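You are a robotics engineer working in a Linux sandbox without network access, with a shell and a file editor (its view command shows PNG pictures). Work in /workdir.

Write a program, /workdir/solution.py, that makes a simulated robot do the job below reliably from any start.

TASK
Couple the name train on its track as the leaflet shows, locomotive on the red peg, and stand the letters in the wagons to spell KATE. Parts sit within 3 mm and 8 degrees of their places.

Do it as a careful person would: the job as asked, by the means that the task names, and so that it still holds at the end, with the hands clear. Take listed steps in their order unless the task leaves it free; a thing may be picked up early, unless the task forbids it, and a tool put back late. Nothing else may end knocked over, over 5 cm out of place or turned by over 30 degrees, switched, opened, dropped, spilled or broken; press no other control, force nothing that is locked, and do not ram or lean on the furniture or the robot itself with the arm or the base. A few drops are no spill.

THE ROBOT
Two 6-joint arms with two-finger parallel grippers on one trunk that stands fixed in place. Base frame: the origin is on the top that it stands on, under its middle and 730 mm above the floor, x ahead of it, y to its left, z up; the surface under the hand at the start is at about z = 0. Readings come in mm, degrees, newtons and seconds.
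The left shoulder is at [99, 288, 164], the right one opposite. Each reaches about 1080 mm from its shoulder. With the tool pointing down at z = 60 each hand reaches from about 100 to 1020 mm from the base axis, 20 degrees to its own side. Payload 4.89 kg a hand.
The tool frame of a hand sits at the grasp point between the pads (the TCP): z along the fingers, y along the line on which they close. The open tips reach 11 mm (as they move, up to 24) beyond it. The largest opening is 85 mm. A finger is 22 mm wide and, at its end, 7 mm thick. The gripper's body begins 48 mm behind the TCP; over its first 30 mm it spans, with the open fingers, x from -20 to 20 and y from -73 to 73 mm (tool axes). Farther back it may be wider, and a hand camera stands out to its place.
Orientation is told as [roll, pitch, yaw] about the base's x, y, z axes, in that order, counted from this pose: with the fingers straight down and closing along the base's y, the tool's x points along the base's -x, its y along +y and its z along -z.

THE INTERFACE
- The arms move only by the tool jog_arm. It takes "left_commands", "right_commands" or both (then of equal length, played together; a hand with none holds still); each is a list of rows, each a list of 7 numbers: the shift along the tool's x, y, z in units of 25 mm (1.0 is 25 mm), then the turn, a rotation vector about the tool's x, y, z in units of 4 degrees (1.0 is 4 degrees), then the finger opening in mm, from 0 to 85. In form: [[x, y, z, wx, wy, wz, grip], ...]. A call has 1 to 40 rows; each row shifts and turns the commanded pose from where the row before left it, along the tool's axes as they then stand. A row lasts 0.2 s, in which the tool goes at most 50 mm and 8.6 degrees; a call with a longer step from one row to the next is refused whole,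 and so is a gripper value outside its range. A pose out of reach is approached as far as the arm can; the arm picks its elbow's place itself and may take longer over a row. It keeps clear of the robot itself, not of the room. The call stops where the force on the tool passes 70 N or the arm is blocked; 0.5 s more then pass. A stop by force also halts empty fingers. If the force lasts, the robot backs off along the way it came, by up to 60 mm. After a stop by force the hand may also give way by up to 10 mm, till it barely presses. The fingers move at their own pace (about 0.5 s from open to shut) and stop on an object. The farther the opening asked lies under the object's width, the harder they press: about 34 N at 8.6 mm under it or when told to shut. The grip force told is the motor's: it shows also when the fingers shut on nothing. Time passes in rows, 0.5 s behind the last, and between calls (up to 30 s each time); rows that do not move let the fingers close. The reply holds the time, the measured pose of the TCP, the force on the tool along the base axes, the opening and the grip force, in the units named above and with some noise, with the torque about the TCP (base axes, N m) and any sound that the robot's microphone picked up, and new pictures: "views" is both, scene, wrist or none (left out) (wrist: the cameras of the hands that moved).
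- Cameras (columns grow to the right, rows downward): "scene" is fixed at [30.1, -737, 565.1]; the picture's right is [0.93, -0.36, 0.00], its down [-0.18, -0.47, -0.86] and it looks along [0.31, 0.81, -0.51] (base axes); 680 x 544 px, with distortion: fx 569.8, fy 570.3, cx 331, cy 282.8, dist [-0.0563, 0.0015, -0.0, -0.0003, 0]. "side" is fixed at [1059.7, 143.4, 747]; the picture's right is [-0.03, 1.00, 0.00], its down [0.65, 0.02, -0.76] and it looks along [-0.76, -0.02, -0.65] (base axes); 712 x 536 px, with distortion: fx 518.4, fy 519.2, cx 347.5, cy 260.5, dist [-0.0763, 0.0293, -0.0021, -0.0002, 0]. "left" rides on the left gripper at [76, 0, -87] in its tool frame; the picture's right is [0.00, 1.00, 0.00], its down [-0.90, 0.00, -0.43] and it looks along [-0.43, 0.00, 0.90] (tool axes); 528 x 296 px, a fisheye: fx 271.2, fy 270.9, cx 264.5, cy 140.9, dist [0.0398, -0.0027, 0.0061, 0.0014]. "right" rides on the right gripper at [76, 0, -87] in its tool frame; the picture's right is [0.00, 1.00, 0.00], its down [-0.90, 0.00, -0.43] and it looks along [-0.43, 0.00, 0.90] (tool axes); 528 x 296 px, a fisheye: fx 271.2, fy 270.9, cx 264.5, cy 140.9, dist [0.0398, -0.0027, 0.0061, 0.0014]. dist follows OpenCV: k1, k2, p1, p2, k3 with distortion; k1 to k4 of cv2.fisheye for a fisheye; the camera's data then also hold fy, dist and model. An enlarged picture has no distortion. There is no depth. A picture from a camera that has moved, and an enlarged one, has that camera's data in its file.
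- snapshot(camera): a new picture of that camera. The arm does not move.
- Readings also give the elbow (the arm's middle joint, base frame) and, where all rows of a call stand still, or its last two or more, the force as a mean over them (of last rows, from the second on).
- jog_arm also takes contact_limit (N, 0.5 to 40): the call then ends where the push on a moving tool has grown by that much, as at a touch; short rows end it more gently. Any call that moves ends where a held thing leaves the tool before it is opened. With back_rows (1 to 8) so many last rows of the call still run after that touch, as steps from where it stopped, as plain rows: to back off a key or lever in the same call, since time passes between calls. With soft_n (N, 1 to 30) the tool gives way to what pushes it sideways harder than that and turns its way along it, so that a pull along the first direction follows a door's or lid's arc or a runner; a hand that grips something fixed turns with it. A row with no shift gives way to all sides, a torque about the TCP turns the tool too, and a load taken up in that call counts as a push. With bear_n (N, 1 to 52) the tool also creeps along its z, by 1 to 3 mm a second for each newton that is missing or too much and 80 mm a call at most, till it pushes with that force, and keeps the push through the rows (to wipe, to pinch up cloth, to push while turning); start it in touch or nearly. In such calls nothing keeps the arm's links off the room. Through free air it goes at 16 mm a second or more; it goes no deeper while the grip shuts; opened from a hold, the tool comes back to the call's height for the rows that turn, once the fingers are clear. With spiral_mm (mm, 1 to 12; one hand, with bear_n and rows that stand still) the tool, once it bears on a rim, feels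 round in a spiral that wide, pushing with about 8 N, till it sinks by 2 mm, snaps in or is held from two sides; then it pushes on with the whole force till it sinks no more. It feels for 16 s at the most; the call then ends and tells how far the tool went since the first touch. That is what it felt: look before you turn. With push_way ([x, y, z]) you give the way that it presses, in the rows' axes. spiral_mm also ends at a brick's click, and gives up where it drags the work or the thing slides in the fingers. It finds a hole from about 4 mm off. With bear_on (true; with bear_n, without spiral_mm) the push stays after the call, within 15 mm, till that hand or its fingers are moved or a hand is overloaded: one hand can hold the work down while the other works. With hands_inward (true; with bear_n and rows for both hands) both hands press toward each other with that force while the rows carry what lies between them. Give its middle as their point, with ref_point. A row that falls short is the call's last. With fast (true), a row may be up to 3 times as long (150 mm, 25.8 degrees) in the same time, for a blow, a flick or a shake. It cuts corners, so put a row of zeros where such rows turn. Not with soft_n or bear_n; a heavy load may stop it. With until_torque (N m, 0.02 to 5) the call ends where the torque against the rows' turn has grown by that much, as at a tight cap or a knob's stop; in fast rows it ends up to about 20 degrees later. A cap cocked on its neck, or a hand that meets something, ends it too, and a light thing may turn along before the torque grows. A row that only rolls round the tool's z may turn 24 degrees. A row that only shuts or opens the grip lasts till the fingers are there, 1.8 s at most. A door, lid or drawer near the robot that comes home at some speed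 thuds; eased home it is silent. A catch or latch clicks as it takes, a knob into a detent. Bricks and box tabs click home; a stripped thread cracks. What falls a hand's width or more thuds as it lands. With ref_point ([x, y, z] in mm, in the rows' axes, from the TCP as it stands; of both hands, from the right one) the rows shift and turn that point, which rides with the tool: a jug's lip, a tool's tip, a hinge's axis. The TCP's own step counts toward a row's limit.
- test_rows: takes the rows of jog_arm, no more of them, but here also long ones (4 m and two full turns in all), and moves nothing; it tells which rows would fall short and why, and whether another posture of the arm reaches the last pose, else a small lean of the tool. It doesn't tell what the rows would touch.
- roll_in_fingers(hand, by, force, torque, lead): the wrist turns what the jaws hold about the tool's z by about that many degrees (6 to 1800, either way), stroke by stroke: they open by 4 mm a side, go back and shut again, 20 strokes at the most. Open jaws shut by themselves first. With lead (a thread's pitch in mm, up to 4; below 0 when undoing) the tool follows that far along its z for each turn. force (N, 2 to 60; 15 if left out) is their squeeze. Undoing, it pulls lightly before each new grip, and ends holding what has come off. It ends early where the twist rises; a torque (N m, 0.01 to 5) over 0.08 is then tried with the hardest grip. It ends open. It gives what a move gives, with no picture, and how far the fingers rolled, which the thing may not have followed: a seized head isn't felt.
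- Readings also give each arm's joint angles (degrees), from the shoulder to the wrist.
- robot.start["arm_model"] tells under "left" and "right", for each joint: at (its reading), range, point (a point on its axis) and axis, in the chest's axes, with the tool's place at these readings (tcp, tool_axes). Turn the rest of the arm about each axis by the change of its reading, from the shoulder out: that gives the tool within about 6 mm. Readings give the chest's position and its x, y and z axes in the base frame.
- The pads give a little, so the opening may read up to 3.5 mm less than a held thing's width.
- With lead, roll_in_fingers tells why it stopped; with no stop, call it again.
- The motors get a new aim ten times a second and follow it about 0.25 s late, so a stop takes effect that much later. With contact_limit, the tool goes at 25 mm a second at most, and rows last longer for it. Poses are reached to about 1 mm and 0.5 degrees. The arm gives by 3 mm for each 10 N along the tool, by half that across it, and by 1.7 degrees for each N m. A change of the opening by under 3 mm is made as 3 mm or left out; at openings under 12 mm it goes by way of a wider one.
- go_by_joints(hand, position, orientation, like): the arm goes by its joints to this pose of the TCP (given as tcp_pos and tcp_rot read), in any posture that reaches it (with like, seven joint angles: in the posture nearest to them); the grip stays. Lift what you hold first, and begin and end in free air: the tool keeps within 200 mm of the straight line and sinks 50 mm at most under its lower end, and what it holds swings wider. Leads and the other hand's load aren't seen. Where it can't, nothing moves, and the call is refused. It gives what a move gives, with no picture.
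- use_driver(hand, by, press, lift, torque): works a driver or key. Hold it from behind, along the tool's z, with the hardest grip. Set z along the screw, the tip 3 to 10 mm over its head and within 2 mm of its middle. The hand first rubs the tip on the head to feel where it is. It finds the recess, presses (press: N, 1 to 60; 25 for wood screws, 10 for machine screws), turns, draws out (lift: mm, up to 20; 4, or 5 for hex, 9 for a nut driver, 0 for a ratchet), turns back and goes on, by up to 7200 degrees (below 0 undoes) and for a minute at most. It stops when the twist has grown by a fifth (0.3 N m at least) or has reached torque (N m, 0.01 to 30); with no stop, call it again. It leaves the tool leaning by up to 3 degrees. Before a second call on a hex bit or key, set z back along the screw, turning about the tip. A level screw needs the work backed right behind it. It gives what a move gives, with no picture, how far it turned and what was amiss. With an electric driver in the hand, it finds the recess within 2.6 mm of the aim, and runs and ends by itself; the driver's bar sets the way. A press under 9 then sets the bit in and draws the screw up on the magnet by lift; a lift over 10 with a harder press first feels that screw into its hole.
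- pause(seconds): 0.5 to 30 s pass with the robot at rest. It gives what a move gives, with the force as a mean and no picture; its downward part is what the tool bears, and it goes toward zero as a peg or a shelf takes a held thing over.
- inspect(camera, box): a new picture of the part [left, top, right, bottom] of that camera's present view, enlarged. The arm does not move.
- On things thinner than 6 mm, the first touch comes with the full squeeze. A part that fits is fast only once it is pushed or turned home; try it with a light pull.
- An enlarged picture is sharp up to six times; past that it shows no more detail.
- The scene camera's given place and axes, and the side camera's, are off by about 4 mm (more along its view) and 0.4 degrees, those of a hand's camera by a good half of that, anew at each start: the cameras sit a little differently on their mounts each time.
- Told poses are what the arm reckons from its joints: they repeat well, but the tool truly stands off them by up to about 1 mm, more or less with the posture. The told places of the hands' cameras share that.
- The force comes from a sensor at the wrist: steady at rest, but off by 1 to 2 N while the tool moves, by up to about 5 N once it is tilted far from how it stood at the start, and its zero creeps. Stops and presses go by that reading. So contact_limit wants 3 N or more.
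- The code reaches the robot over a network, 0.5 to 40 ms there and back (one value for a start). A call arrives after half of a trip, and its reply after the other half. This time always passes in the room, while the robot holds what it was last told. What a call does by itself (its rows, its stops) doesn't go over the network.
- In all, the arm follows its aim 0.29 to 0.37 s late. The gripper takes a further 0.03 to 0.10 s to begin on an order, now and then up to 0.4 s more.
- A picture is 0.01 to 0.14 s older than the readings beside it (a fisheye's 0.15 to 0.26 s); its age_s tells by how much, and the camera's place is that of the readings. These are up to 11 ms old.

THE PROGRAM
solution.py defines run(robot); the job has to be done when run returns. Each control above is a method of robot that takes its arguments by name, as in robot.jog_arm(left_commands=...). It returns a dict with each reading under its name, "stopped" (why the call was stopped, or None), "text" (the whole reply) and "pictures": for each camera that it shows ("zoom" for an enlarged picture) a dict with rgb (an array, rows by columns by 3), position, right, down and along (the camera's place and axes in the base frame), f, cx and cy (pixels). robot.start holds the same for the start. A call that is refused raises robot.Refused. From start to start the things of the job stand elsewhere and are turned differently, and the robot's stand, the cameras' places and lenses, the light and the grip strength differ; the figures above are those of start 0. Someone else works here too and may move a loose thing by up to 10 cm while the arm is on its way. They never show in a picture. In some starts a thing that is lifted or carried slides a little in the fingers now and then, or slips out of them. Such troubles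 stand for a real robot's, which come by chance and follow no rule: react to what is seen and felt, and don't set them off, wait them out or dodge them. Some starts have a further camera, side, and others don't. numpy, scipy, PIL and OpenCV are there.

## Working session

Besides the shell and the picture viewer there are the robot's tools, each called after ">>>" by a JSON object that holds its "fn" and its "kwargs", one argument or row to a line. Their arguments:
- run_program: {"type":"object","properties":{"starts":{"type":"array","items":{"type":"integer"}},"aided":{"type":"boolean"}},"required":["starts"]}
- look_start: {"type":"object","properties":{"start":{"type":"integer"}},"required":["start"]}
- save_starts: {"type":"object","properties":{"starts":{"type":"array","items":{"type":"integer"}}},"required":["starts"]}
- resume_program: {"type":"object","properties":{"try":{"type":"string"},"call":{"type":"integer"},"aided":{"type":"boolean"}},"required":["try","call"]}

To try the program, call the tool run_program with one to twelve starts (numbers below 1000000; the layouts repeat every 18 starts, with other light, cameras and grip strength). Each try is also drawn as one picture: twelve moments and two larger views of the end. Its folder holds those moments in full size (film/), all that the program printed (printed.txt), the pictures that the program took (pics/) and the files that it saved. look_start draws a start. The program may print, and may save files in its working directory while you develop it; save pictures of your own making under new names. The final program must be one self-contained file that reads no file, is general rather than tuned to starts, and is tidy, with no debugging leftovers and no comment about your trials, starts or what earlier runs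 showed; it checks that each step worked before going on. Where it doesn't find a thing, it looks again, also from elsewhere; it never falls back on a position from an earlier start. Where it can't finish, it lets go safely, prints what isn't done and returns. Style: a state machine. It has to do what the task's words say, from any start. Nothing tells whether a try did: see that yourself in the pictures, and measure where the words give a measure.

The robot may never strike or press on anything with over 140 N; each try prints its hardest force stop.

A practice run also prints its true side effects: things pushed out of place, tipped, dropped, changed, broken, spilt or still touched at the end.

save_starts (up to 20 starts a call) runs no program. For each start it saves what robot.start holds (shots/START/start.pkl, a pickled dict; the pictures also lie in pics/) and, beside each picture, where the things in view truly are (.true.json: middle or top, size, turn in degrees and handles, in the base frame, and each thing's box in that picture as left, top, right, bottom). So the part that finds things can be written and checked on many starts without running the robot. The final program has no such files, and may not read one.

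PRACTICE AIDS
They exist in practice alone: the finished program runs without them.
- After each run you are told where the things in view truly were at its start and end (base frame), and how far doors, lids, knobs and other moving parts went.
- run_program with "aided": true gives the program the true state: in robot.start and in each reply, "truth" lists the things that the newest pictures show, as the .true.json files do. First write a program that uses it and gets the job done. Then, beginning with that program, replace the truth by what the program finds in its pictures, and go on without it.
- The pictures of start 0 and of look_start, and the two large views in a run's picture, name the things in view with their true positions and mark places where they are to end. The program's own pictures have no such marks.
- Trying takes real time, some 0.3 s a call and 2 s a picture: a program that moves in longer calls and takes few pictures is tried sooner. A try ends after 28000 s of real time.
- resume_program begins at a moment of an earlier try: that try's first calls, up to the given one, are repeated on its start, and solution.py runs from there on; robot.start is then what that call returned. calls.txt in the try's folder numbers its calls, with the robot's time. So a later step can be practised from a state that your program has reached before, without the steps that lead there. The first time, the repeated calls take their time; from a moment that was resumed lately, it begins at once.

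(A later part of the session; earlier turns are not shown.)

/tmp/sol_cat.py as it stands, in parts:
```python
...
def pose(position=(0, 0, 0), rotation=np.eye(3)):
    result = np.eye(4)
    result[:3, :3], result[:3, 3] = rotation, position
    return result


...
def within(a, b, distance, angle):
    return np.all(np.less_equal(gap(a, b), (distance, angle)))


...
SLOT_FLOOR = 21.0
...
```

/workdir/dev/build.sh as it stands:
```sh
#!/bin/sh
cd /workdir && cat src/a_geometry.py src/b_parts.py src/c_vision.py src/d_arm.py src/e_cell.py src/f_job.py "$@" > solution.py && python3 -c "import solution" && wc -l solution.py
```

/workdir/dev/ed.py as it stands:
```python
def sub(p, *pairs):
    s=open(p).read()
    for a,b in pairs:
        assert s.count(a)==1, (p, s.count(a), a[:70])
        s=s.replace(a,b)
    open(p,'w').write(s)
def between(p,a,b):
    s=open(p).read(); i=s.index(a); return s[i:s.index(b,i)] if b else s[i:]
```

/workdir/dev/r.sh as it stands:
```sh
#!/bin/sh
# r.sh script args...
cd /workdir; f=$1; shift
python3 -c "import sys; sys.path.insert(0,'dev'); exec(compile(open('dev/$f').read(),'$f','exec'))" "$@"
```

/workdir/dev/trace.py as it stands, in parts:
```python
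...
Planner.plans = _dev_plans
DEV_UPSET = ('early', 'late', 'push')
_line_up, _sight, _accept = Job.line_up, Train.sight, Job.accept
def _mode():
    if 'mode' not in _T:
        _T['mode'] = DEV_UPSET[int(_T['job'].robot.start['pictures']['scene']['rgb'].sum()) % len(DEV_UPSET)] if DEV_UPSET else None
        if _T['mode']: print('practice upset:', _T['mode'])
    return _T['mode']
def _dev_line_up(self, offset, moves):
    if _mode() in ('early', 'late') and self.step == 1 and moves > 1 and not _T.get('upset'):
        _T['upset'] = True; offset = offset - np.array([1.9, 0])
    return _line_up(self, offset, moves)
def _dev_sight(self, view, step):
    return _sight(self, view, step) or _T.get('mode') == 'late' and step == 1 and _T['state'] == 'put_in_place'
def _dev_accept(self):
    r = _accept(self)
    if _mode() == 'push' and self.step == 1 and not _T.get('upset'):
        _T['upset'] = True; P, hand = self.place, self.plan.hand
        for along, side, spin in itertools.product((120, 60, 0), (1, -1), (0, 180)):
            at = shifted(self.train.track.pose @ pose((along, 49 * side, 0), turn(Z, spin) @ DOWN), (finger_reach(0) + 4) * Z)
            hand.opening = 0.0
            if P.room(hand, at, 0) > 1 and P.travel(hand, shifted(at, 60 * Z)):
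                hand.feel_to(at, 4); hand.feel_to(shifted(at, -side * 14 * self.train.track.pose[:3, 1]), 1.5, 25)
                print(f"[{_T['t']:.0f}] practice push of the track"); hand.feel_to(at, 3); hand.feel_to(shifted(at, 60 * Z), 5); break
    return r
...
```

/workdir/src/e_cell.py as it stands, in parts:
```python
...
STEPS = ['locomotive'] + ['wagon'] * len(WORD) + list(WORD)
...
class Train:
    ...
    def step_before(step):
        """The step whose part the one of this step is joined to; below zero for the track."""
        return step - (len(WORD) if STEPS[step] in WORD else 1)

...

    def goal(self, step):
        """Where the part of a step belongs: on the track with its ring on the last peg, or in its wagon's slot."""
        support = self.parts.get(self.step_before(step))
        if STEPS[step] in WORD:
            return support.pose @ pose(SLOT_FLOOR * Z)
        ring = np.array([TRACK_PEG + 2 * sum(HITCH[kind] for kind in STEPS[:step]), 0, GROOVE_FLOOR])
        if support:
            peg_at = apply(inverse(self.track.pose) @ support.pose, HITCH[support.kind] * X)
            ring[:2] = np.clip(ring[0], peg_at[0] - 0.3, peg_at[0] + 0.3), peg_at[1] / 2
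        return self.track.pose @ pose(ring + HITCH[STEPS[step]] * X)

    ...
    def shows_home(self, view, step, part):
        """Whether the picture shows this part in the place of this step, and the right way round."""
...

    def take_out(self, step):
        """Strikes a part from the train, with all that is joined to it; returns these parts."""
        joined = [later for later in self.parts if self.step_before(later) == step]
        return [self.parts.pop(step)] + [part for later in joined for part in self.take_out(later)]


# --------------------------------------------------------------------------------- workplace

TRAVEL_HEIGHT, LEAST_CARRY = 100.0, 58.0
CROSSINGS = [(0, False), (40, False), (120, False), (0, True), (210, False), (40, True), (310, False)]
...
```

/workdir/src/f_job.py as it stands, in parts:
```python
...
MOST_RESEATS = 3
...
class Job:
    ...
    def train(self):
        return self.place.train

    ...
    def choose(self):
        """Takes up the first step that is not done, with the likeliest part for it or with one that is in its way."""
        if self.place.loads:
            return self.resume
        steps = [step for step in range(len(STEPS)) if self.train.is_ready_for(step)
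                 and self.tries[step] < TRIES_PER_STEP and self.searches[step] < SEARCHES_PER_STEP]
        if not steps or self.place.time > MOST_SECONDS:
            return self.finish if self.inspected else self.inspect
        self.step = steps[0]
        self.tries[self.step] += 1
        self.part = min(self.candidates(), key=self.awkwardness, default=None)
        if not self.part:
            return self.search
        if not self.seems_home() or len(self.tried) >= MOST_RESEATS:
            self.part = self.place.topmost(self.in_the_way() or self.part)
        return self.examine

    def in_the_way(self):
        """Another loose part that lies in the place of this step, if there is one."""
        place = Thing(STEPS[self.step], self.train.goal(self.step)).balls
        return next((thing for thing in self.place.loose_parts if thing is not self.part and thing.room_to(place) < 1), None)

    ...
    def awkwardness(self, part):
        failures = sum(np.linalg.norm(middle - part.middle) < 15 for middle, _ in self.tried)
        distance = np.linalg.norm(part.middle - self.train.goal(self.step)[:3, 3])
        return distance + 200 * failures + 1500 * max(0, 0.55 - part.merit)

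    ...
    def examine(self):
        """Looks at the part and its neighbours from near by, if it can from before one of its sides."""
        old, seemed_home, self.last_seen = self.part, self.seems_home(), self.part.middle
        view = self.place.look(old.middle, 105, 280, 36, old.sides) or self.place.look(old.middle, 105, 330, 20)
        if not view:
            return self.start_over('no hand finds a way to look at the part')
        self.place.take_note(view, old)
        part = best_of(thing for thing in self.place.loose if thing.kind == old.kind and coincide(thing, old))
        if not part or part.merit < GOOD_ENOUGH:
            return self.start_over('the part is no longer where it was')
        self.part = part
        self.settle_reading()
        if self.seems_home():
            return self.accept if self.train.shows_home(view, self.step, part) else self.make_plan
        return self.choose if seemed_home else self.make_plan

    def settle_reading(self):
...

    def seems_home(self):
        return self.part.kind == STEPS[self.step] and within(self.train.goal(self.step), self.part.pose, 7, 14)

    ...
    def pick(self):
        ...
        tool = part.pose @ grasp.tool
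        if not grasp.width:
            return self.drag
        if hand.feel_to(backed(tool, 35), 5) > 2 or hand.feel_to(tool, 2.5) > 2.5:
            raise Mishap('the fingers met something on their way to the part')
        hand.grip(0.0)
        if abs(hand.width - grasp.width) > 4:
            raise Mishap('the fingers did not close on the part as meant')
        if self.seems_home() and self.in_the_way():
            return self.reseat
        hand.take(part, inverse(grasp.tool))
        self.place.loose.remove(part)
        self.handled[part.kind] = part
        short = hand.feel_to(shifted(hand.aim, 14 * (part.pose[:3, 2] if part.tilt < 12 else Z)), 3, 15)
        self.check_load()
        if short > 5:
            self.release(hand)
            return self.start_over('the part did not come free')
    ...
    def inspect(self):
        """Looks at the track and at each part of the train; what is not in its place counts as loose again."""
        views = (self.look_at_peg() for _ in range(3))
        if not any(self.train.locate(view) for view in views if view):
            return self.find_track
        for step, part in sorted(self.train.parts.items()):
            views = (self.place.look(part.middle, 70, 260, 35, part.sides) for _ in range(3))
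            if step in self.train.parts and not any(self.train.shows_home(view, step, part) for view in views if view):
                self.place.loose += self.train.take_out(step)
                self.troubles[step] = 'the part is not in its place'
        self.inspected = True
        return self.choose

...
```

```bash
cd /workdir && cat > dev/x.py <<'E'
from ed import *
D,C,J='src/d_arm.py','src/e_cell.py','src/f_job.py'
sub(C,('''            return support.pose @ pose(SLOT_FLOOR * Z)''','''            return (support.pose if support else self.goal(self.step_before(step))) @ pose(SLOT_FLOOR * Z)'''),
(between(C,'''
    def take_out(self''','''

# --------------------------------------------------------------------------------- workplace'''),''),
('''    def goal(self, step):''','''    def joined_to(self, step):
        """The steps whose parts would be dragged along if the part of this one were lifted."""
        return [later for later in self.parts if self.step_before(later) >= step]

    def goal(self, step):'''))
sub(J,('''        if not self.seems_home() or len(self.tried) >= MOST_RESEATS:
''','''        if not self.seems_home(self.part) or len(self.tried) >= MOST_RESEATS:
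            self.place.loose += [self.train.parts.pop(later) for later in self.train.joined_to(self.step)]
'''),
('''        return distance + 200 * failures + 1500 * max(0, 0.55 - part.merit)''','''        return 0 if self.seems_home(part) else distance + 200 * failures + 1500 * max(0, 0.55 - part.merit)'''),
('''        old, seemed_home, self.last_seen = self.part, self.seems_home(), self.part.middle
''','''        old, self.last_seen = self.part, self.part.middle
'''),
('''        if self.seems_home():
            return self.accept if self.train.shows_home(view, self.step, part) else self.make_plan
        return self.choose if seemed_home else self.make_plan
''','''        if self.seems_home(part):
            return self.accept if self.train.shows_home(view, self.step, part) else self.make_plan
        return self.choose if self.train.joined_to(self.step) else self.make_plan
'''),
('''    def seems_home(self):
        return self.part.kind == STEPS[self.step] and within(self.train.goal(self.step), self.part.pose, 7, 14)''','''    def seems_home(self, part):
        return part.kind == STEPS[self.step] and within(self.train.goal(self.step), part.pose, 7, 14)'''),
('''        if self.seems_home() and self.in_the_way():
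''','''        if self.train.joined_to(self.step) or self.seems_home(part) and self.in_the_way():
'''),
('''            if step in self.train.parts and not any(self.train.shows_home(view, step, part) for view in views if view):
                self.place.loose += self.train.take_out(step)
''','''            if not any(self.train.shows_home(view, step, part) for view in views if view):
                self.place.loose.append(self.train.parts.pop(step))
'''))
sub('dev/trace.py',('49 * side','56 * side'),('-side * 14 *','-side * 21 *'),("DEV_UPSET = ('early', 'late', 'push')","DEV_UPSET = ('late', 'apart', 'push')"),
("_mode() in ('early', 'late') and","_mode() in ('early', 'late', 'apart') and"),("_T.get('mode') == 'late' and","_T.get('mode') in ('late', 'apart') and"),
("np.array([1.9, 0])","np.array([2.1, 0])"),
("def _dev_accept(self):\n","def _dev_accept(self):\n    if _mode() == 'apart': globals()['MOST_RESEATS'] = 0\n"))
E
dev/r.sh x.py; grep -n "seems_home\|take_out" src/*.py; sed -n '/def shows_home/,/^TRAVEL/p' src/e_cell.py
```

```text
src/f_job.py:137:        if not self.seems_home(self.part) or len(self.tried) >= MOST_RESEATS:
src/f_job.py:153:        return 0 if self.seems_home(part) else distance + 200 * failures + 1500 * max(0, 0.55 - part.merit)
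src/f_job.py:177:        if self.seems_home(part):
src/f_job.py:191:    def seems_home(self, part):
src/f_job.py:227:        if self.train.joined_to(self.step) or self.seems_home(part) and self.in_the_way():
    def shows_home(self, view, step, part):
        """Whether the picture shows this part in the place of this step, and the right way round."""
        view.blockers.append(part)
        self.sight(view, step)
        seen = view.fit(part, SEATED, self.goal(step))
        from_the_side = abs(unit(view.eye - seen.middle) @ seen.pose[:3, 1]) > 0.25
        if seen.merit < PLAIN or (from_the_side and part.kind not in TWO_FACED
                                  and view.fit(part, SEATED, seen.half_turned()).merit > seen.merit + 0.05):
            return False
        part.pose = seen.pose
        return self.is_home(step, part)


# --------------------------------------------------------------------------------- workplace

TRAVEL_HEIGHT, LEAST_CARRY = 100.0, 58.0
```

```bash
cd /workdir && dev/build.sh dev/trace.py && dev/r.sh o_plan.py 3 14
```

```text
2044 solution.py
3 8s l:l5.0(10) w:l0.0(72) w:l0.0(70) w:r2.3(24) w:r0.0(38) K:r0.0(60) A:l0.0(20) T:r0.0(60) E:r0.0(58)
14 11s l:l5.0(4)>[407. 295.] l:r5.0(16)>[301. 210.] l:l0.0(52) w:l0.0(60) w:l0.0(58) w:r2.3(6) w:l0.0(32) K:r0.0(66) A:r0.0(56) T:r0.0(62) E:r0.0(60)
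```

>>> {"fn": "run_program", "kwargs": {
  "starts": [2,8,11,0,5,9,12,15]
}}

```text
start 2: the program ran to its end; ended at 736 s after 415 calls; force stops 0; side effects: none; picture: runs/022_start2/film.png
truly, at the start (base frame, mm): train track middle [391.0, -80.0, 17.0], turned -96.0 degrees; toy locomotive middle [470.0, 247.0, 41.0], turned 17.0 degrees; toy wagon middle [210.0, 138.0, 20.0], turned -75.0 degrees; toy wagon middle [304.0, 204.0, 27.0], turned 135.0 degrees; toy wagon middle [253.0, 373.0, 20.0], turned -136.0 degrees; toy wagon middle [353.0, 318.0, 27.0], turned -43.0 degrees; purple letter middle [450.0, -365.0, 30.0], turned -90.0 degrees; red letter middle [375.0, -365.0, 30.0], turned -90.0 degrees; green letter middle [375.0, -465.0, 30.0], turned -90.0 degrees; yellow letter middle [300.0, -465.0, 30.0], turned -90.0 degrees; pink letter middle [450.0, -465.0, 30.0], turned -90.0 degrees; name train leaflet middle [613.0, -62.0, 133.0], turned -91.0 degrees; letter board middle [370.0, -415.0, 6.0], turned -90.0 degrees; teal letter middle [300.0, -365.0, 30.0], turned -90.0 degrees; green lead plug middle [369.0, -602.0, 7.0], turned -90.0 degrees; wagon board middle [354.0, 245.0, 6.0], turned -87.0 degrees
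truly, at the end (base frame, mm): train track middle [391.0, -80.0, 17.0], turned -96.0 degrees; toy locomotive middle [404.0, 44.0, 40.0], turned -97.0 degrees; toy wagon middle [396.0, -27.0, 26.0], turned -95.0 degrees; toy wagon middle [390.0, -88.0, 26.0], turned -96.0 degrees; toy wagon middle [376.0, -213.0, 26.0], turned -96.0 degrees; toy wagon middle [383.0, -151.0, 26.0], turned -97.0 degrees; purple letter middle [376.0, -214.0, 58.0], turned -96.0 degrees; red letter middle [396.0, -29.0, 58.0], turned -95.0 degrees; green letter middle [383.0, -151.0, 58.0], turned -97.0 degrees; yellow letter middle [390.0, -89.0, 58.0], turned -96.0 degrees
practice upset: late
[257] over step 1: the part did not stay in its place
[456] recover step 5: the train is not where it was
[549] reseat step 0: the part is not in its place
end t=736 calls=415 views=113 real=2748 cpu=148 tries=[1, 2, 2, 1, 1, 1, 1, 1, 1, 1] placed=9 rss=208

start 8: the program ran to its end; ended at 690 s after 394 calls; force stops 0; side effects: none; picture: runs/022_start8/film.png
truly, at the start (base frame, mm): train track middle [399.0, 15.0, 17.0], turned -87.0 degrees; toy locomotive middle [266.0, 49.0, 29.0], turned -21.0 degrees; toy wagon middle [370.0, 272.0, 27.0], turned -29.0 degrees; toy wagon middle [223.0, 202.0, 15.0], turned -85.0 degrees; toy wagon middle [451.0, 402.0, 27.0], turned -164.0 degrees; toy wagon middle [403.0, 499.0, 15.0], turned -39.0 degrees; purple letter middle [450.0, -265.0, 30.0], turned -90.0 degrees; red letter middle [375.0, -265.0, 30.0], turned -90.0 degrees; green letter middle [375.0, -365.0, 30.0], turned -90.0 degrees; yellow letter middle [300.0, -365.0, 30.0], turned -90.0 degrees; pink letter middle [450.0, -365.0, 30.0], turned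 -90.0 degrees; name train leaflet middle [621.0, 31.0, 133.0], turned -90.0 degrees; wagon board middle [368.0, 349.0, 6.0], turned -91.0 degrees; letter board middle [370.0, -315.0, 6.0], turned -90.0 degrees; teal letter middle [300.0, -265.0, 30.0], turned -90.0 degrees; green lead plug middle [369.0, -502.0, 7.0], turned -90.0 degrees
truly, at the end (base frame, mm): train track middle [399.0, 15.0, 17.0], turned -86.0 degrees; toy locomotive middle [391.0, 140.0, 40.0], turned -86.0 degrees; toy wagon middle [396.0, 67.0, 26.0], turned -86.0 degrees; toy wagon middle [400.0, 5.0, 26.0], turned -87.0 degrees; toy wagon middle [404.0, -57.0, 26.0], turned -87.0 degrees; toy wagon middle [408.0, -120.0, 26.0], turned -87.0 degrees; purple letter middle [408.0, -121.0, 58.0], turned -87.0 degrees; red letter middle [396.0, 67.0, 58.0], turned -86.0 degrees; green letter middle [404.0, -58.0, 58.0], turned -86.0 degrees; yellow letter middle [400.0, 4.0, 58.0], turned -87.0 degrees
[204] recover step 0: the arm was stopped on its way
practice upset: late
end t=690 calls=394 views=106 real=2493 cpu=144 tries=[1, 3, 1, 1, 1, 1, 1, 1, 1, 1] placed=9 rss=201

start 11: the program ran to its end; ended at 666 s after 409 calls; force stops 0; side effects: none; picture: runs/022_start11/film.png
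truly, at the start (base frame, mm): train track middle [363.0, -39.0, 17.0], turned -87.0 degrees; toy locomotive middle [460.0, 281.0, 41.0], turned -118.0 degrees; toy wagon middle [214.0, 255.0, 15.0], turned -120.0 degrees; toy wagon middle [252.0, 130.0, 15.0], turned -9.0 degrees; toy wagon middle [493.0, 378.0, 27.0], turned -17.0 degrees; toy wagon middle [460.0, 73.0, 15.0], turned -60.0 degrees; purple letter middle [450.0, -315.0, 30.0], turned -90.0 degrees; red letter middle [375.0, -315.0, 30.0], turned -90.0 degrees; green letter middle [375.0, -415.0, 30.0], turned -90.0 degrees; yellow letter middle [300.0, -415.0, 30.0], turned -90.0 degrees; name train leaflet middle [610.0, -40.0, 133.0], turned -90.0 degrees; pink letter middle [450.0, -415.0, 30.0], turned -90.0 degrees; letter board middle [370.0, -365.0, 6.0], turned -90.0 degrees; wagon board middle [381.0, 330.0, 6.0], turned -86.0 degrees; teal letter middle [300.0, -315.0, 30.0], turned -90.0 degrees
truly, at the end (base frame, mm): train track middle [364.0, -39.0, 17.0], turned -87.0 degrees; toy locomotive middle [357.0, 86.0, 40.0], turned -87.0 degrees; toy wagon middle [367.0, -111.0, 26.0], turned -87.0 degrees; toy wagon middle [363.0, -48.0, 26.0], turned -87.0 degrees; toy wagon middle [371.0, -173.0, 26.0], turned -87.0 degrees; toy wagon middle [361.0, 14.0, 26.0], turned -88.0 degrees; purple letter middle [371.0, -174.0, 58.0], turned -87.0 degrees; red letter middle [361.0, 13.0, 58.0], turned -88.0 degrees; green letter middle [367.0, -112.0, 58.0], turned -87.0 degrees; yellow letter middle [363.0, -50.0, 58.0], turned -87.0 degrees
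practice upset: late
[615] reseat step 0: the part is not in its place
end t=666 calls=409 views=118 real=2467 cpu=142 tries=[1, 2, 1, 1, 1, 1, 1, 1, 1, 1] placed=9 rss=205

start 0: the program ran to its end; ended at 1491 s after 817 calls; force stops 0; side effects: none; picture: runs/022_start0/film.png
truly, at the start (base frame, mm): train track middle [348.0, 42.0, 17.0], turned -86.0 degrees; toy locomotive middle [562.0, 325.0, 33.0], turned -141.0 degrees; toy wagon middle [231.0, 320.0, 21.0], turned -168.0 degrees; toy wagon middle [321.0, 424.0, 27.0], turned -177.0 degrees; toy wagon middle [350.0, 509.0, 20.0], turned -120.0 degrees; toy wagon middle [251.0, 23.0, 15.0], turned 83.0 degrees; purple letter middle [450.0, -265.0, 30.0], turned -90.0 degrees; red letter middle [375.0, -265.0, 30.0], turned -90.0 degrees; green letter middle [375.0, -365.0, 30.0], turned -90.0 degrees; yellow letter middle [300.0, -365.0, 30.0], turned -90.0 degrees; name train leaflet middle [611.0, 9.0, 133.0], turned -90.0 degrees; pink letter middle [450.0, -365.0, 30.0], turned -90.0 degrees; wagon board middle [380.0, 378.0, 6.0], turned -85.0 degrees; letter board middle [370.0, -315.0, 6.0], turned -90.0 degrees; teal letter middle [300.0, -265.0, 30.0], turned -90.0 degrees
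truly, at the end (base frame, mm): train track middle [348.0, 42.0, 17.0], turned -86.0 degrees; toy locomotive middle [341.0, 167.0, 40.0], turned -86.0 degrees; toy wagon middle [349.0, 33.0, 26.0], turned -86.0 degrees; toy wagon middle [357.0, -91.0, 26.0], turned -87.0 degrees; toy wagon middle [354.0, -29.0, 26.0], turned -87.0 degrees; toy wagon middle [345.0, 95.0, 26.0], turned -86.0 degrees; purple letter middle [357.0, -92.0, 58.0], turned -87.0 degrees; red letter middle [345.0, 95.0, 58.0], turned -85.0 degrees; green letter middle [354.0, -30.0, 58.0], turned -87.0 degrees; yellow letter middle [349.0, 32.0, 58.0], turned 94.0 degrees
practice upset: apart
[683] reseat step 0: the part is not in its place
[955] over step 2: the part is no longer where it was
end t=1491 calls=817 views=198 real=4897 cpu=273 tries=[1, 2, 6, 5, 3, 3, 2, 2, 4, 2] placed=9 rss=217

start 5: the program ran to its end; ended at 606 s after 336 calls; force stops 0; side effects: none; picture: runs/022_start5/film.png
truly, at the start (base frame, mm): train track middle [340.0, -83.0, 17.0], turned -95.0 degrees; toy locomotive middle [492.0, 450.0, 17.0], turned -168.0 degrees; toy wagon middle [500.0, 256.0, 27.0], turned 123.0 degrees; toy wagon middle [454.0, 168.0, 27.0], turned -3.0 degrees; toy wagon middle [247.0, 312.0, 20.0], turned -74.0 degrees; toy wagon middle [322.0, 300.0, 27.0], turned 111.0 degrees; purple letter middle [435.0, -364.0, 30.0], turned -91.0 degrees; red letter middle [360.0, -362.0, 30.0], turned -91.0 degrees; green letter middle [357.0, -462.0, 30.0], turned -91.0 degrees; yellow letter middle [282.0, -460.0, 30.0], turned -91.0 degrees; pink letter middle [432.0, -463.0, 30.0], turned -91.0 degrees; wagon board middle [394.0, 259.0, 6.0],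 turned -90.0 degrees; name train leaflet middle [618.0, -109.0, 133.0], turned -89.0 degrees; letter board middle [353.0, -412.0, 6.0], turned -91.0 degrees; green lead plug middle [369.0, -602.0, 7.0], turned -90.0 degrees; green lead plug middle [369.0, -678.0, 7.0], turned -90.0 degrees
truly, at the end (base frame, mm): train track middle [340.0, -83.0, 17.0], turned -95.0 degrees; toy locomotive middle [350.0, 42.0, 40.0], turned -94.0 degrees; toy wagon middle [340.0, -91.0, 26.0], turned -94.0 degrees; toy wagon middle [345.0, -30.0, 26.0], turned -95.0 degrees; toy wagon middle [330.0, -215.0, 26.0], turned -95.0 degrees; toy wagon middle [335.0, -153.0, 26.0], turned -95.0 degrees; purple letter middle [330.0, -215.0, 58.0], turned -95.0 degrees; red letter middle [345.0, -30.0, 58.0], turned -95.0 degrees; green letter middle [335.0, -154.0, 58.0], turned -95.0 degrees; yellow letter middle [340.0, -91.0, 58.0], turned -94.0 degrees
practice upset: apart
end t=606 calls=336 views=94 real=2184 cpu=131 tries=[1, 1, 1, 1, 1, 1, 1, 1, 1, 1] placed=9 rss=201

start 9: the program ran to its end; ended at 671 s after 370 calls; force stops 0; side effects: none; picture: runs/022_start9/film.png
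truly, at the start (base frame, mm): train track middle [315.0, -75.0, 17.0], turned -83.0 degrees; toy locomotive middle [138.0, 219.0, 33.0], turned 27.0 degrees; toy wagon middle [185.0, 100.0, 15.0], turned -144.0 degrees; toy wagon middle [505.0, 215.0, 15.0], turned 83.0 degrees; toy wagon middle [206.0, 321.0, 27.0], turned -148.0 degrees; toy wagon middle [347.0, 404.0, 15.0], turned 158.0 degrees; purple letter middle [400.0, -365.0, 30.0], turned -90.0 degrees; red letter middle [325.0, -365.0, 30.0], turned -90.0 degrees; green letter middle [325.0, -465.0, 30.0], turned -90.0 degrees; yellow letter middle [250.0, -465.0, 30.0], turned -90.0 degrees; name train leaflet middle [560.0, -90.0, 133.0], turned -90.0 degrees; pink letter middle [400.0, -465.0, 30.0], turned -90.0 degrees; letter board middle [320.0, -415.0, 6.0], turned -90.0 degrees; green lead plug middle [319.0, -602.0, 7.0], turned -90.0 degrees; green lead plug middle [319.0, -678.0, 7.0], turned -90.0 degrees; teal letter middle [250.0, -365.0, 30.0], turned -90.0 degrees
truly, at the end (base frame, mm): train track middle [310.0, -75.0, 17.0], turned -85.0 degrees; toy locomotive middle [300.0, 50.0, 40.0], turned -85.0 degrees; toy wagon middle [305.0, -22.0, 26.0], turned -85.0 degrees; toy wagon middle [311.0, -83.0, 26.0], turned -86.0 degrees; toy wagon middle [315.0, -145.0, 26.0], turned -85.0 degrees; toy wagon middle [321.0, -207.0, 26.0], turned -85.0 degrees; purple letter middle [322.0, -208.0, 58.0], turned -85.0 degrees; red letter middle [305.0, -23.0, 58.0], turned -85.0 degrees; green letter middle [316.0, -146.0, 58.0], turned -85.0 degrees; yellow letter middle [311.0, -84.0, 58.0], turned -86.0 degrees
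practice upset: push
[270] practice push of the track
[309] recover step 2: the train is not where it was
end t=671 calls=370 views=98 real=2374 cpu=122 tries=[1, 1, 1, 1, 1, 1, 1, 1, 1, 1] placed=9 rss=201

start 12: the program ran to its end; ended at 759 s after 420 calls; force stops 0; side effects: none; picture: runs/022_start12/film.png
truly, at the start (base frame, mm): train track middle [301.0, -34.0, 17.0], turned -97.0 degrees; toy locomotive middle [385.0, 269.0, 41.0], turned 151.0 degrees; toy wagon middle [502.0, 377.0, 16.0], turned -147.0 degrees; toy wagon middle [160.0, 64.0, 15.0], turned -42.0 degrees; toy wagon middle [210.0, 186.0, 20.0], turned 4.0 degrees; toy wagon middle [178.0, 282.0, 20.0], turned 29.0 degrees; purple letter middle [400.0, -315.0, 30.0], turned -90.0 degrees; red letter middle [325.0, -315.0, 30.0], turned -90.0 degrees; green letter middle [325.0, -415.0, 30.0], turned -90.0 degrees; yellow letter middle [250.0, -415.0, 30.0], turned -90.0 degrees; name train leaflet middle [560.0, -40.0, 133.0], turned -90.0 degrees; pink letter middle [400.0, -415.0, 30.0], turned -90.0 degrees; letter board middle [320.0, -365.0, 6.0], turned -90.0 degrees; teal letter middle [250.0, -315.0, 30.0], turned -90.0 degrees; wagon board middle [334.0, 315.0, 6.0], turned -86.0 degrees
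truly, at the end (base frame, mm): train track middle [296.0, -34.0, 17.0], turned -99.0 degrees; toy locomotive middle [316.0, 89.0, 40.0], turned -99.0 degrees; toy wagon middle [276.0, -164.0, 26.0], turned -99.0 degrees; toy wagon middle [295.0, -43.0, 26.0], turned -99.0 degrees; toy wagon middle [305.0, 18.0, 26.0], turned -99.0 degrees; toy wagon middle [285.0, -104.0, 26.0], turned -99.0 degrees; purple letter middle [276.0, -166.0, 58.0], turned -99.0 degrees; red letter middle [305.0, 18.0, 58.0], turned -99.0 degrees; green letter middle [285.0, -104.0, 58.0], turned -99.0 degrees; yellow letter middle [295.0, -44.0, 58.0], turned -99.0 degrees
practice upset: push
[247] recover step 1: the arm was stopped on its way
[311] practice push of the track
[346] recover step 2: the train is not where it was
[426] recover step 3: the part has left the fingers
end t=759 calls=420 views=108 real=2599 cpu=146 tries=[1, 1, 2, 1, 2, 1, 1, 1, 1, 1] placed=9 rss=200

start 15: the program ran to its end; ended at 677 s after 372 calls; force stops 0; side effects: none; picture: runs/022_start15/film.png
truly, at the start (base frame, mm): train track middle [303.0, 10.0, 17.0], turned -89.0 degrees; toy locomotive middle [492.0, 300.0, 29.0], turned 94.0 degrees; toy wagon middle [176.0, 305.0, 20.0], turned 85.0 degrees; toy wagon middle [167.0, 89.0, 15.0], turned -19.0 degrees; toy wagon middle [423.0, 338.0, 27.0], turned -71.0 degrees; toy wagon middle [294.0, 402.0, 27.0], turned 83.0 degrees; purple letter middle [400.0, -265.0, 30.0], turned -90.0 degrees; red letter middle [325.0, -265.0, 30.0], turned -90.0 degrees; green letter middle [325.0, -365.0, 30.0], turned -90.0 degrees; yellow letter middle [250.0, -365.0, 30.0], turned -90.0 degrees; name train leaflet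 middle [560.0, 10.0, 133.0], turned -90.0 degrees; pink letter middle [400.0, -365.0, 30.0], turned -90.0 degrees; wagon board middle [320.0, 335.0, 6.0], turned -90.0 degrees; letter board middle [320.0, -315.0, 6.0], turned -90.0 degrees
truly, at the end (base frame, mm): train track middle [298.0, 10.0, 17.0], turned -91.0 degrees; toy locomotive middle [300.0, 135.0, 40.0], turned -90.0 degrees; toy wagon middle [299.0, 1.0, 26.0], turned -90.0 degrees; toy wagon middle [300.0, 63.0, 26.0], turned -91.0 degrees; toy wagon middle [298.0, -61.0, 26.0], turned -91.0 degrees; toy wagon middle [298.0, -123.0, 26.0], turned -90.0 degrees; purple letter middle [298.0, -124.0, 58.0], turned -90.0 degrees; red letter middle [300.0, 62.0, 58.0], turned -91.0 degrees; green letter middle [298.0, -62.0, 58.0], turned -91.0 degrees; yellow letter middle [299.0, 0.0, 58.0], turned -90.0 degrees
practice upset: push
[274] practice push of the track
[315] recover step 2: the train is not where it was
end t=677 calls=372 views=100 real=2386 cpu=138 tries=[1, 1, 1, 1, 1, 1, 1, 1, 1, 1] placed=9 rss=205
```

```bash
cd /workdir && ls && cat dev/build.sh && wc -l src/* && cat src/a_geometry.py src/b_parts.py
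```

```text
dev
pics
runs
shots
solution.py
src
start0
trace.txt
#!/bin/sh
cd /workdir && cat src/a_geometry.py src/b_parts.py src/c_vision.py src/d_arm.py src/e_cell.py src/f_job.py "$@" > solution.py && python3 -c "import solution" && wc -l solution.py
  251 src/a_geometry.py
  131 src/b_parts.py
  287 src/c_vision.py
  353 src/d_arm.py
  428 src/e_cell.py
  434 src/f_job.py
 1884 total
"""Builds the name train: the locomotive on the red peg, four wagons behind it, then K, A, T and E.

Every part is found by fitting a model of its edges and colours to pictures of the hand cameras.
A state machine takes one part after the other from where it lies to its place, and looks at the
result of each step before it goes on. Lengths are in mm; a pose is a 4 x 4 matrix.
"""
import contextlib
import functools
import itertools
from collections import Counter
from dataclasses import dataclass

import cv2
import numpy as np
from numpy.lib.stride_tricks import sliding_window_view
from numpy.linalg import inv as inverse
from scipy.linalg import block_diag
from scipy.optimize import least_squares
from scipy.spatial import ConvexHull
from scipy.spatial.distance import cdist
from scipy.spatial.transform import Rotation

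X, Y, Z = np.eye(3)

# The shades of each colour: the hue, how far it may be off, and the least saturation. Strong light pales them.
COLOURS = {'red': [(2, 14, 0.55), (3, 7, 0.42)], 'wood': [(37, 12, 0.3)], 'yellow': [(50, 14, 0.52), (58, 8, 0.33)],
           'green': [(124, 26, 0.26)], 'teal': [(182, 18, 0.4)], 'blue': [(219, 16, 0.45)],
           'purple': [(270, 22, 0.28), (274, 14, 0.22)], 'pink': [(348, 7, 0.22), (326, 16, 0.17)]}
PAINTS = ['white', 'black', 'grey', *COLOURS]


# ---------------------------------------------------------------------------------- geometry

def unit(v):
    v = np.asarray(v, float)
    return v / np.maximum(np.linalg.norm(v, axis=-1, keepdims=True), 1e-9)


def turn(axis, degrees):
    return cv2.Rodrigues(unit(axis) * np.radians(degrees))[0]


def swing(a, b):
    """The least rotation that takes direction a to direction b."""
    axis = np.cross(a, b)
    return turn(axis if np.linalg.norm(axis) > 1e-6 else X, angle_between(a, b))


def angle_between(a, b):
    return np.degrees(np.arccos(np.clip(unit(a) @ unit(b), -1, 1)))


def pose(position=(0, 0, 0), rotation=np.eye(3)):
    result = np.eye(4)
    result[:3, :3], result[:3, 3] = rotation, position
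    return result


def apply(p, points):
    return np.asarray(points, float) @ p[:3, :3].T + p[:3, 3]


def shifted(p, shift):
    return pose(p[:3, 3] + shift, p[:3, :3])


def from_twist(twist):
    """The pose given by a shift in mm and a rotation vector in degrees."""
    return pose(twist[:3], cv2.Rodrigues(np.radians(twist[3:]))[0])


def to_twist(p):
    return np.concatenate([p[:3, 3], Rotation.from_matrix(p[:3, :3]).as_rotvec(degrees=True)])


def gap(a, b):
    """How far two poses are apart, in mm and in degrees."""
    cosine = ((a[:3, :3] * b[:3, :3]).sum() - 1) / 2
    return np.linalg.norm(a[:3, 3] - b[:3, 3]), np.degrees(np.arccos(min(max(cosine, -1), 1)))


def within(a, b, distance, angle):
    return np.all(np.less_equal(gap(a, b), (distance, angle)))


def nudged(p, twist, pivot):
    """The pose shifted along the base axes and turned about the pivot."""
    return pose(pivot) @ from_twist(twist) @ pose(-pivot) @ p


def offset_of(p, origin, pivot):
    """The twist by which nudged takes origin to p."""
    return to_twist(pose(-pivot) @ p @ inverse(origin) @ pose(pivot))


def box(xs, ys, zs):
    return np.array(list(itertools.product(xs, ys, zs)), float)


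def lathe(axis, centre, profile, sides=20):
    """Corners of a round body about axis 0, 1 or 2; the profile lists (height, radius)."""
    angles = np.arange(sides) * 2 * np.pi / sides
    points = [(r * np.cos(a), r * np.sin(a), h) for h, r in profile for a in angles]
    return np.roll(points, axis - 2, axis=1) + centre


def beads(a, b, radius, count):
    """A row of balls (x, y, z, radius) from a to b."""
    balls = np.full((count, 4), float(radius))
    balls[:, :3] = a + np.outer(np.arange(count) / (count - 1), np.subtract(b, a))
    return balls


class Solid:
    """A convex body of one paint, less any convex hollows."""

    def __init__(self, paint, corners, *hollows):
        self.paint = paint
        self.hulls = [ConvexHull(points) for points in (corners, *hollows)]
        self.planes = [np.unique(hull.equations.round(6), axis=0) for hull in self.hulls]
        self.middle = (corners.min(0) + corners.max(0)) / 2
        self.radius = np.linalg.norm(corners - self.middle, axis=1).max()

    def distance(self, points):
        """About how far points are outside the body, rather too little; below zero inside."""
        body, *hollows = [points @ p[:, :3].T + p[:, 3] for p in self.planes]
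        most, slant = body.max(1, keepdims=True), (self.planes[0][body.argmax(1), :3] @ self.planes[0][:, :3].T)
        beyond = ((body - slant * most) / np.sqrt(np.maximum(1 - slant ** 2, 1e-3))).max(1)
        outside = np.where(most[:, 0] > 0, np.hypot(most[:, 0], beyond.clip(0)), most[:, 0])
        return np.max([outside] + [-hollow.max(1) for hollow in hollows], axis=0)

    def blocks(self, points, eye):
        """Whether the lines from these points to the eye pass through the body."""
        def span(planes, grown):
            slope = (eye - points) @ planes[:, :3].T
            slope[np.abs(slope) < 1e-9] = 1e-9
            reach = (grown - points @ planes[:, :3].T - planes[:, 3]) / slope
            return np.where(slope < 0, reach, 0).max(1).clip(0), np.where(slope > 0, reach, 1).min(1).clip(max=1)

        enter, leave = span(self.planes[0], -0.08)
        blocked = leave > enter
        for planes in self.planes[1:]:
            hollow_enter, hollow_leave = span(planes, 0.08)
            blocked &= (hollow_enter > enter) | (hollow_leave < leave)
        return blocked


class Body:
    """Several solids that stand in the way of hands and of sight."""

    def __init__(self, solids):
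        self.solids = solids
        self.corners = np.vstack([s.hulls[0].points for s in solids])
        self.middle = (self.corners.min(0) + self.corners.max(0)) / 2
        self.radius = np.linalg.norm(self.corners - self.middle, axis=1).max()

    def distance(self, points):
        return np.min([s.distance(points) for s in self.solids], axis=0)

    def hides(self, points, eye):
        def passing(part):
            offsets = part.middle - points
            return (offsets ** 2).sum(1) - (offsets * rays).sum(1) ** 2 < part.radius ** 2

        rays = unit(eye - points)
        hidden = np.zeros(len(points), bool)
        for solid in self.solids if passing(self).any() else ():
            near = passing(solid) & ~hidden
            if near.any():
                hidden[near] = solid.blocks(points[near], eye)
        return hidden


class Shape(Body):
    """A body with points along its edges and on its skin, by which it is known in a picture.

    It is searched for by what lies within extent of its landmark; rests lists the directions that
    can point up when it lies at rest.
    """

    def __init__(self, solids, spacing, rests, landmark=None, extent=None):
        super().__init__(solids)
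        self.rests = unit(rests)
        self.landmark = self.middle if landmark is None else np.array(landmark, float)
        self.extent = extent or self.radius
        self.sample_edges(spacing)
        self.sample_skin(2 * spacing)
        self.sketches = {}

    def lying(self, spot, rotation):
        """The pose in which it touches the table when turned so, with its middle over the spot."""
        return pose(np.r_[spot - rotation[:2] @ self.middle, -(self.corners @ rotation[2]).min()], rotation)

    def sample_edges(self, spacing):
        rows = []
        for hull in (hull for solid in self.solids for hull in solid.hulls):
            normals = hull.equations[:, :3]
            for face, neighbours in enumerate(hull.neighbors):
                for corner, other in enumerate(neighbours):
                    if other > face and normals[face] @ normals[other] < 0.9999:
                        a, b = hull.points[np.delete(hull.simplices[face], corner)]
                        count = max(1, round(np.linalg.norm(b - a) / spacing))
                        weight = np.linalg.norm(b - a) / count / spacing
                        rows += [np.r_[a + (b - a) * (i + 0.5) / count, unit(b - a), normals[face], normals[other], weight]
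                                 for i in range(count)]
        rows = np.array(rows)
        points, tangents, first, second = np.split(rows[:, :12], 4, axis=1)
        sharp = (first * second).sum(1) < 0.7
        across = np.cross(tangents, first)
        filled = np.mean([self.distance(points + 0.2 * (np.cos(a) * first + np.sin(a) * across)) < 0
                          for a in (np.arange(24) + 0.5) * np.pi / 12], axis=0)
        real = (filled > 0.05) & (filled < 0.95) & np.where(sharp, np.abs(filled - 0.5) > 0.07, filled < 0.6)
        self.edges, self.tangents, self.weights = points[real], tangents[real], rows[real, 12]
        self.faces, self.sharp = (first[real], second[real]), sharp[real]

    def sample_skin(self, spacing):
        random = np.random.default_rng(0)
        rows, paints = [], []
        for solid in self.solids:
            hull = solid.hulls[0]
            triangles = hull.points[hull.simplices]
            areas = np.linalg.norm(np.cross(*(triangles[:, 1:] - triangles[:, :1]).swapaxes(0, 1)), axis=1)
            faces = random.choice(len(areas), int(hull.area / spacing ** 2) + 1, p=areas / areas.sum())
            shares = random.dirichlet(np.ones(3), len(faces))
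            rows.append(np.c_[np.einsum('ij,ijk->ik', shares, triangles[faces]), hull.equations[faces, :3]])
            paints += [PAINTS.index(solid.paint)] * len(faces)
        rows = np.vstack(rows)
        outside = np.abs(self.distance(rows[:, :3])) < 0.01
        self.skin, self.normals, self.paints = rows[outside, :3], rows[outside, 3:], np.array(paints)[outside]

    def edges_from(self, eye):
        """Indices of the edge points that show from this place."""
        facing = [((eye - self.edges) * normals).sum(1) > 0 for normals in self.faces]
        edges = np.flatnonzero(self.sharp | (facing[0] != facing[1]))
        return edges[~self.hides(self.edges[edges], eye)]

    def sketch_from(self, direction):
        """Indices of a few evenly spread edge and skin points that show from this direction, a tuple."""
        def pick(indices, points, weights, count):
            total = np.cumsum(weights * (np.linalg.norm(points - self.landmark, axis=1) <= self.extent))
            return indices[np.searchsorted(total, np.linspace(0.005, 0.995, count) * total[-1])]

        if direction not in self.sketches:
            ray = unit(np.add(direction, 0.02))
            eye = self.landmark + 8 * self.extent * ray
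            edges, skin = self.edges_from(eye), np.flatnonzero(self.normals @ ray > 0)
            skin = skin[~self.hides(self.skin[skin], eye)]
            breadths = self.weights[edges] * np.linalg.norm(np.cross(self.tangents[edges], ray), axis=1)
            self.sketches[direction] = (pick(edges, self.edges[edges], breadths, 110),
                                        pick(skin, self.skin[skin], self.normals[skin] @ ray, 50))
        return self.sketches[direction]


# ------------------------------------------------------------------------------------- parts
# A part's x runs toward the tail of the train, as the name reads; z is up from its underside.

WORD = 'KATE'
TWO_FACED = 'AT'
TRACK_PEG = -165.0
GROOVE_FLOOR = 10.6
SLOT_FLOOR = 21.0
HITCH = {'locomotive': 41.0, 'wagon': 31.0}
BOARD_HEIGHT = 12.0
TRAIN_HEIGHT = 36.0
LETTER_PAINTS = {'K': 'red', 'A': 'yellow', 'T': 'green', 'E': 'purple', 'L': 'teal', 'N': 'pink'}


def peg(paint, x, base):
    return Solid(paint, lathe(2, (x, 0, base), [(0, 3), (8.9, 3), (10.4, 1.5)]))


def running_gear(paint, hitch, axles):
    """The ring in front, the tongue with its peg behind, and the wheels."""
    solids = [Solid(paint, lathe(2, (-hitch, 0, 0), [(12.6, 6.9), (16.6, 6.9)]),
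                    lathe(2, (-hitch, 0, 0), [(12.59, 3.55), (16.61, 3.55)])),
              Solid(paint, box((5.8 - hitch, 9 - hitch), (-4, 4), (12.6, 16.6))),
              Solid(paint, box((hitch - 9, hitch + 5), (-5, 5), (8.4, 11.9))), peg(paint, hitch, 11.9)]
    for x, side in itertools.product(axles, (-1, 1)):
        centre = (x, 16.5 * side, 9)
        solids += [Solid('black', lathe(1, centre, [(-2.3, 7), (-1.1, 8.95), (1.1, 8.95), (2.3, 7)], 16)),
                   Solid(paint, lathe(1, centre, [(0, 3.15), (2.55 * side, 3.15)], 12))]
    return solids


def wagon_shape():
    body = Solid('white', box((-23, 23), (-13, 13), (8.4, 30)), box((-15.43, 15.43), (-4.35, 4.35), (SLOT_FLOOR, 30.01)))
    return Shape([body] + running_gear('white', HITCH['wagon'], (-14, 14)), 1.2, [Z, Y - 0.42 * Z, -Y - 0.42 * Z, -Z])


def locomotive_shape():
    return Shape([Solid('blue', box((-33, 33), (-13, 13), (8.4, 19.2))),
                  Solid('blue', box((7.3, 31.9), (-12.8, 12.8), (18, 55))),
                  Solid('blue', lathe(0, (0, 0, 30), [(-32.3, 9), (-29.3, 11.6), (8, 11.6)], 24)),
                  Solid('black', box((5.1, 32.9), (-13.9, 13.9), (54.7, 57))),
                  Solid('black', lathe(2, (-21.2, 0, 0), [(38, 3.95), (56.1, 6.1)])),
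                  Solid('white', box((12.9, 26.3), (-13.1, 13.1), (38, 49.4)))]
                 + running_gear('blue', HITCH['locomotive'], (-22, 0, 22)), 1.5, [Z, Y - 0.1 * Z, -Y - 0.1 * Z, -Z])


def letter_shape(letter):
    """A foot that fits a slot, and strokes given by their left and right ends below and above."""
    strokes = {'K': [(9, -17, -9, 51, -17, -9), (9, 7, 17, 32, -8.5, 1.5), (26, -16.3, -6.3, 51, 7, 17)],
               'A': [(9, -17, -8.5, 51, -4, 4), (9, 8.5, 17, 51, -4, 4), (17.3, -8, 8, 24.4, -8, 8)],
               'T': [(8, -4.5, 4.5, 50, -4.5, 4.5), (43, -17, 17, 51, -17, 17)],
               'E': [(9, -15, -7, 51, -15, -7), (9, -15, 15, 17, -15, 15), (26, -15, 10, 34, -15, 10),
                     (43, -15, 15, 51, -15, 15)],
               'L': [(9, -15, -7, 51, -15, -7), (9, -15, 15, 17, -15, 15)],
               'N': [(9, -17, -9, 51, -17, -9), (9, 9, 17, 51, 9, 17), (9, 8, 17, 51, -17, -8)]}[letter]
    pieces = [np.vstack([box((-15, 15), (-4, 4), (1, 9)), box((-14, 14), (-3, 3), (0,))])]
    pieces += [np.vstack([box(s[1:3], (-4, 4), s[:1]), box(s[4:], (-4, 4), s[3:4])]) for s in strokes]
    taper = 0.31 * Z * (letter == 'A')
    return Shape([Solid(LETTER_PAINTS[letter], piece) for piece in pieces], 0.9, [Z, X - taper, -X - taper, Y, -Y, -Z])


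def track_shape():
    grooves = [box((-158, 174), (13.4 * side, 19.7 * side), (GROOVE_FLOOR, 13.61)) for side in (-1, 1)]
    return Shape([Solid('wood', box((-180, 180), (-35, 35), (1.5, 13.6)), *grooves),
                  Solid('red', box((-175.9, -160.1), (-7.9, 7.9), (12, 22.6))), peg('red', TRACK_PEG, 22.6)],
                 1.8, [Z], landmark=(TRACK_PEG, 0, 22.6), extent=110)


def leaflet_shape():
    """The sheet with the stand behind it, as one wedge on its front edge."""
    return Shape([Solid('white', np.vstack([box((-210, 210), (0, 193), (0,)), box((-210, 210), (153,), (264,))]))], 10, [Z])


SHAPES = {'wagon': wagon_shape(), 'locomotive': locomotive_shape(), 'track': track_shape(), 'leaflet': leaflet_shape(),
          'board': Shape([Solid('grey', box((-120, 120), (-140, 140), (0, BOARD_HEIGHT)))], 8, [Z]),
          **{letter: letter_shape(letter) for letter in LETTER_PAINTS}}


class Thing:
    """Something on the table as last seen: how well it matched, what share of it showed, its pose's spread."""

    def __init__(self, kind, where, shape=None):
        self.kind, self.pose, self.shape = kind, where, shape or SHAPES[kind]
        self.merit, self.shown, self.spread = 0.0, 0.0, None

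    @property
    def middle(self):
        return apply(self.pose, self.shape.middle)

    @property
    def landmark(self):
        return apply(self.pose, self.shape.landmark)

    @property
    def corners(self):
        return apply(self.pose, self.shape.corners)

    @property
    def tilt(self):
        return angle_between(self.pose[:3, 2], Z)

    @property
    def sides(self):
        """The bearings from which one of its long sides shows well."""
        return np.degrees(np.arctan2(self.pose[1, 1], self.pose[0, 1])) + np.array([-40, -20, 20, 40, 140, 160, 200, 220])

    @property
    def balls(self):
        """Small balls along its edges."""
        return np.insert(apply(self.pose, self.shape.edges[::25]), 3, 2.0, axis=1)

    def half_turned(self, axis=Z):
        """Its pose after half a turn about this axis of its own."""
        return self.pose @ nudged(pose(), np.r_[0, 0, 0, 180 * axis], self.shape.middle * Z)

    def hides(self, points, eye):
        back = inverse(self.pose)
        return self.shape.hides(apply(back, points), apply(back, eye))

    def room_to(self, balls):
        """The least distance from these balls, up to 40 mm."""
        near = balls[np.linalg.norm(balls[:, :3] - self.middle, axis=1) < self.shape.radius + balls[:, 3] + 40]
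        if not len(near):
            return 40.0
        return min(40.0, (self.shape.distance(apply(inverse(self.pose), near[:, :3])) - near[:, 3]).min())


def best_of(things):
    return max(things, key=lambda thing: thing.merit, default=None)
```

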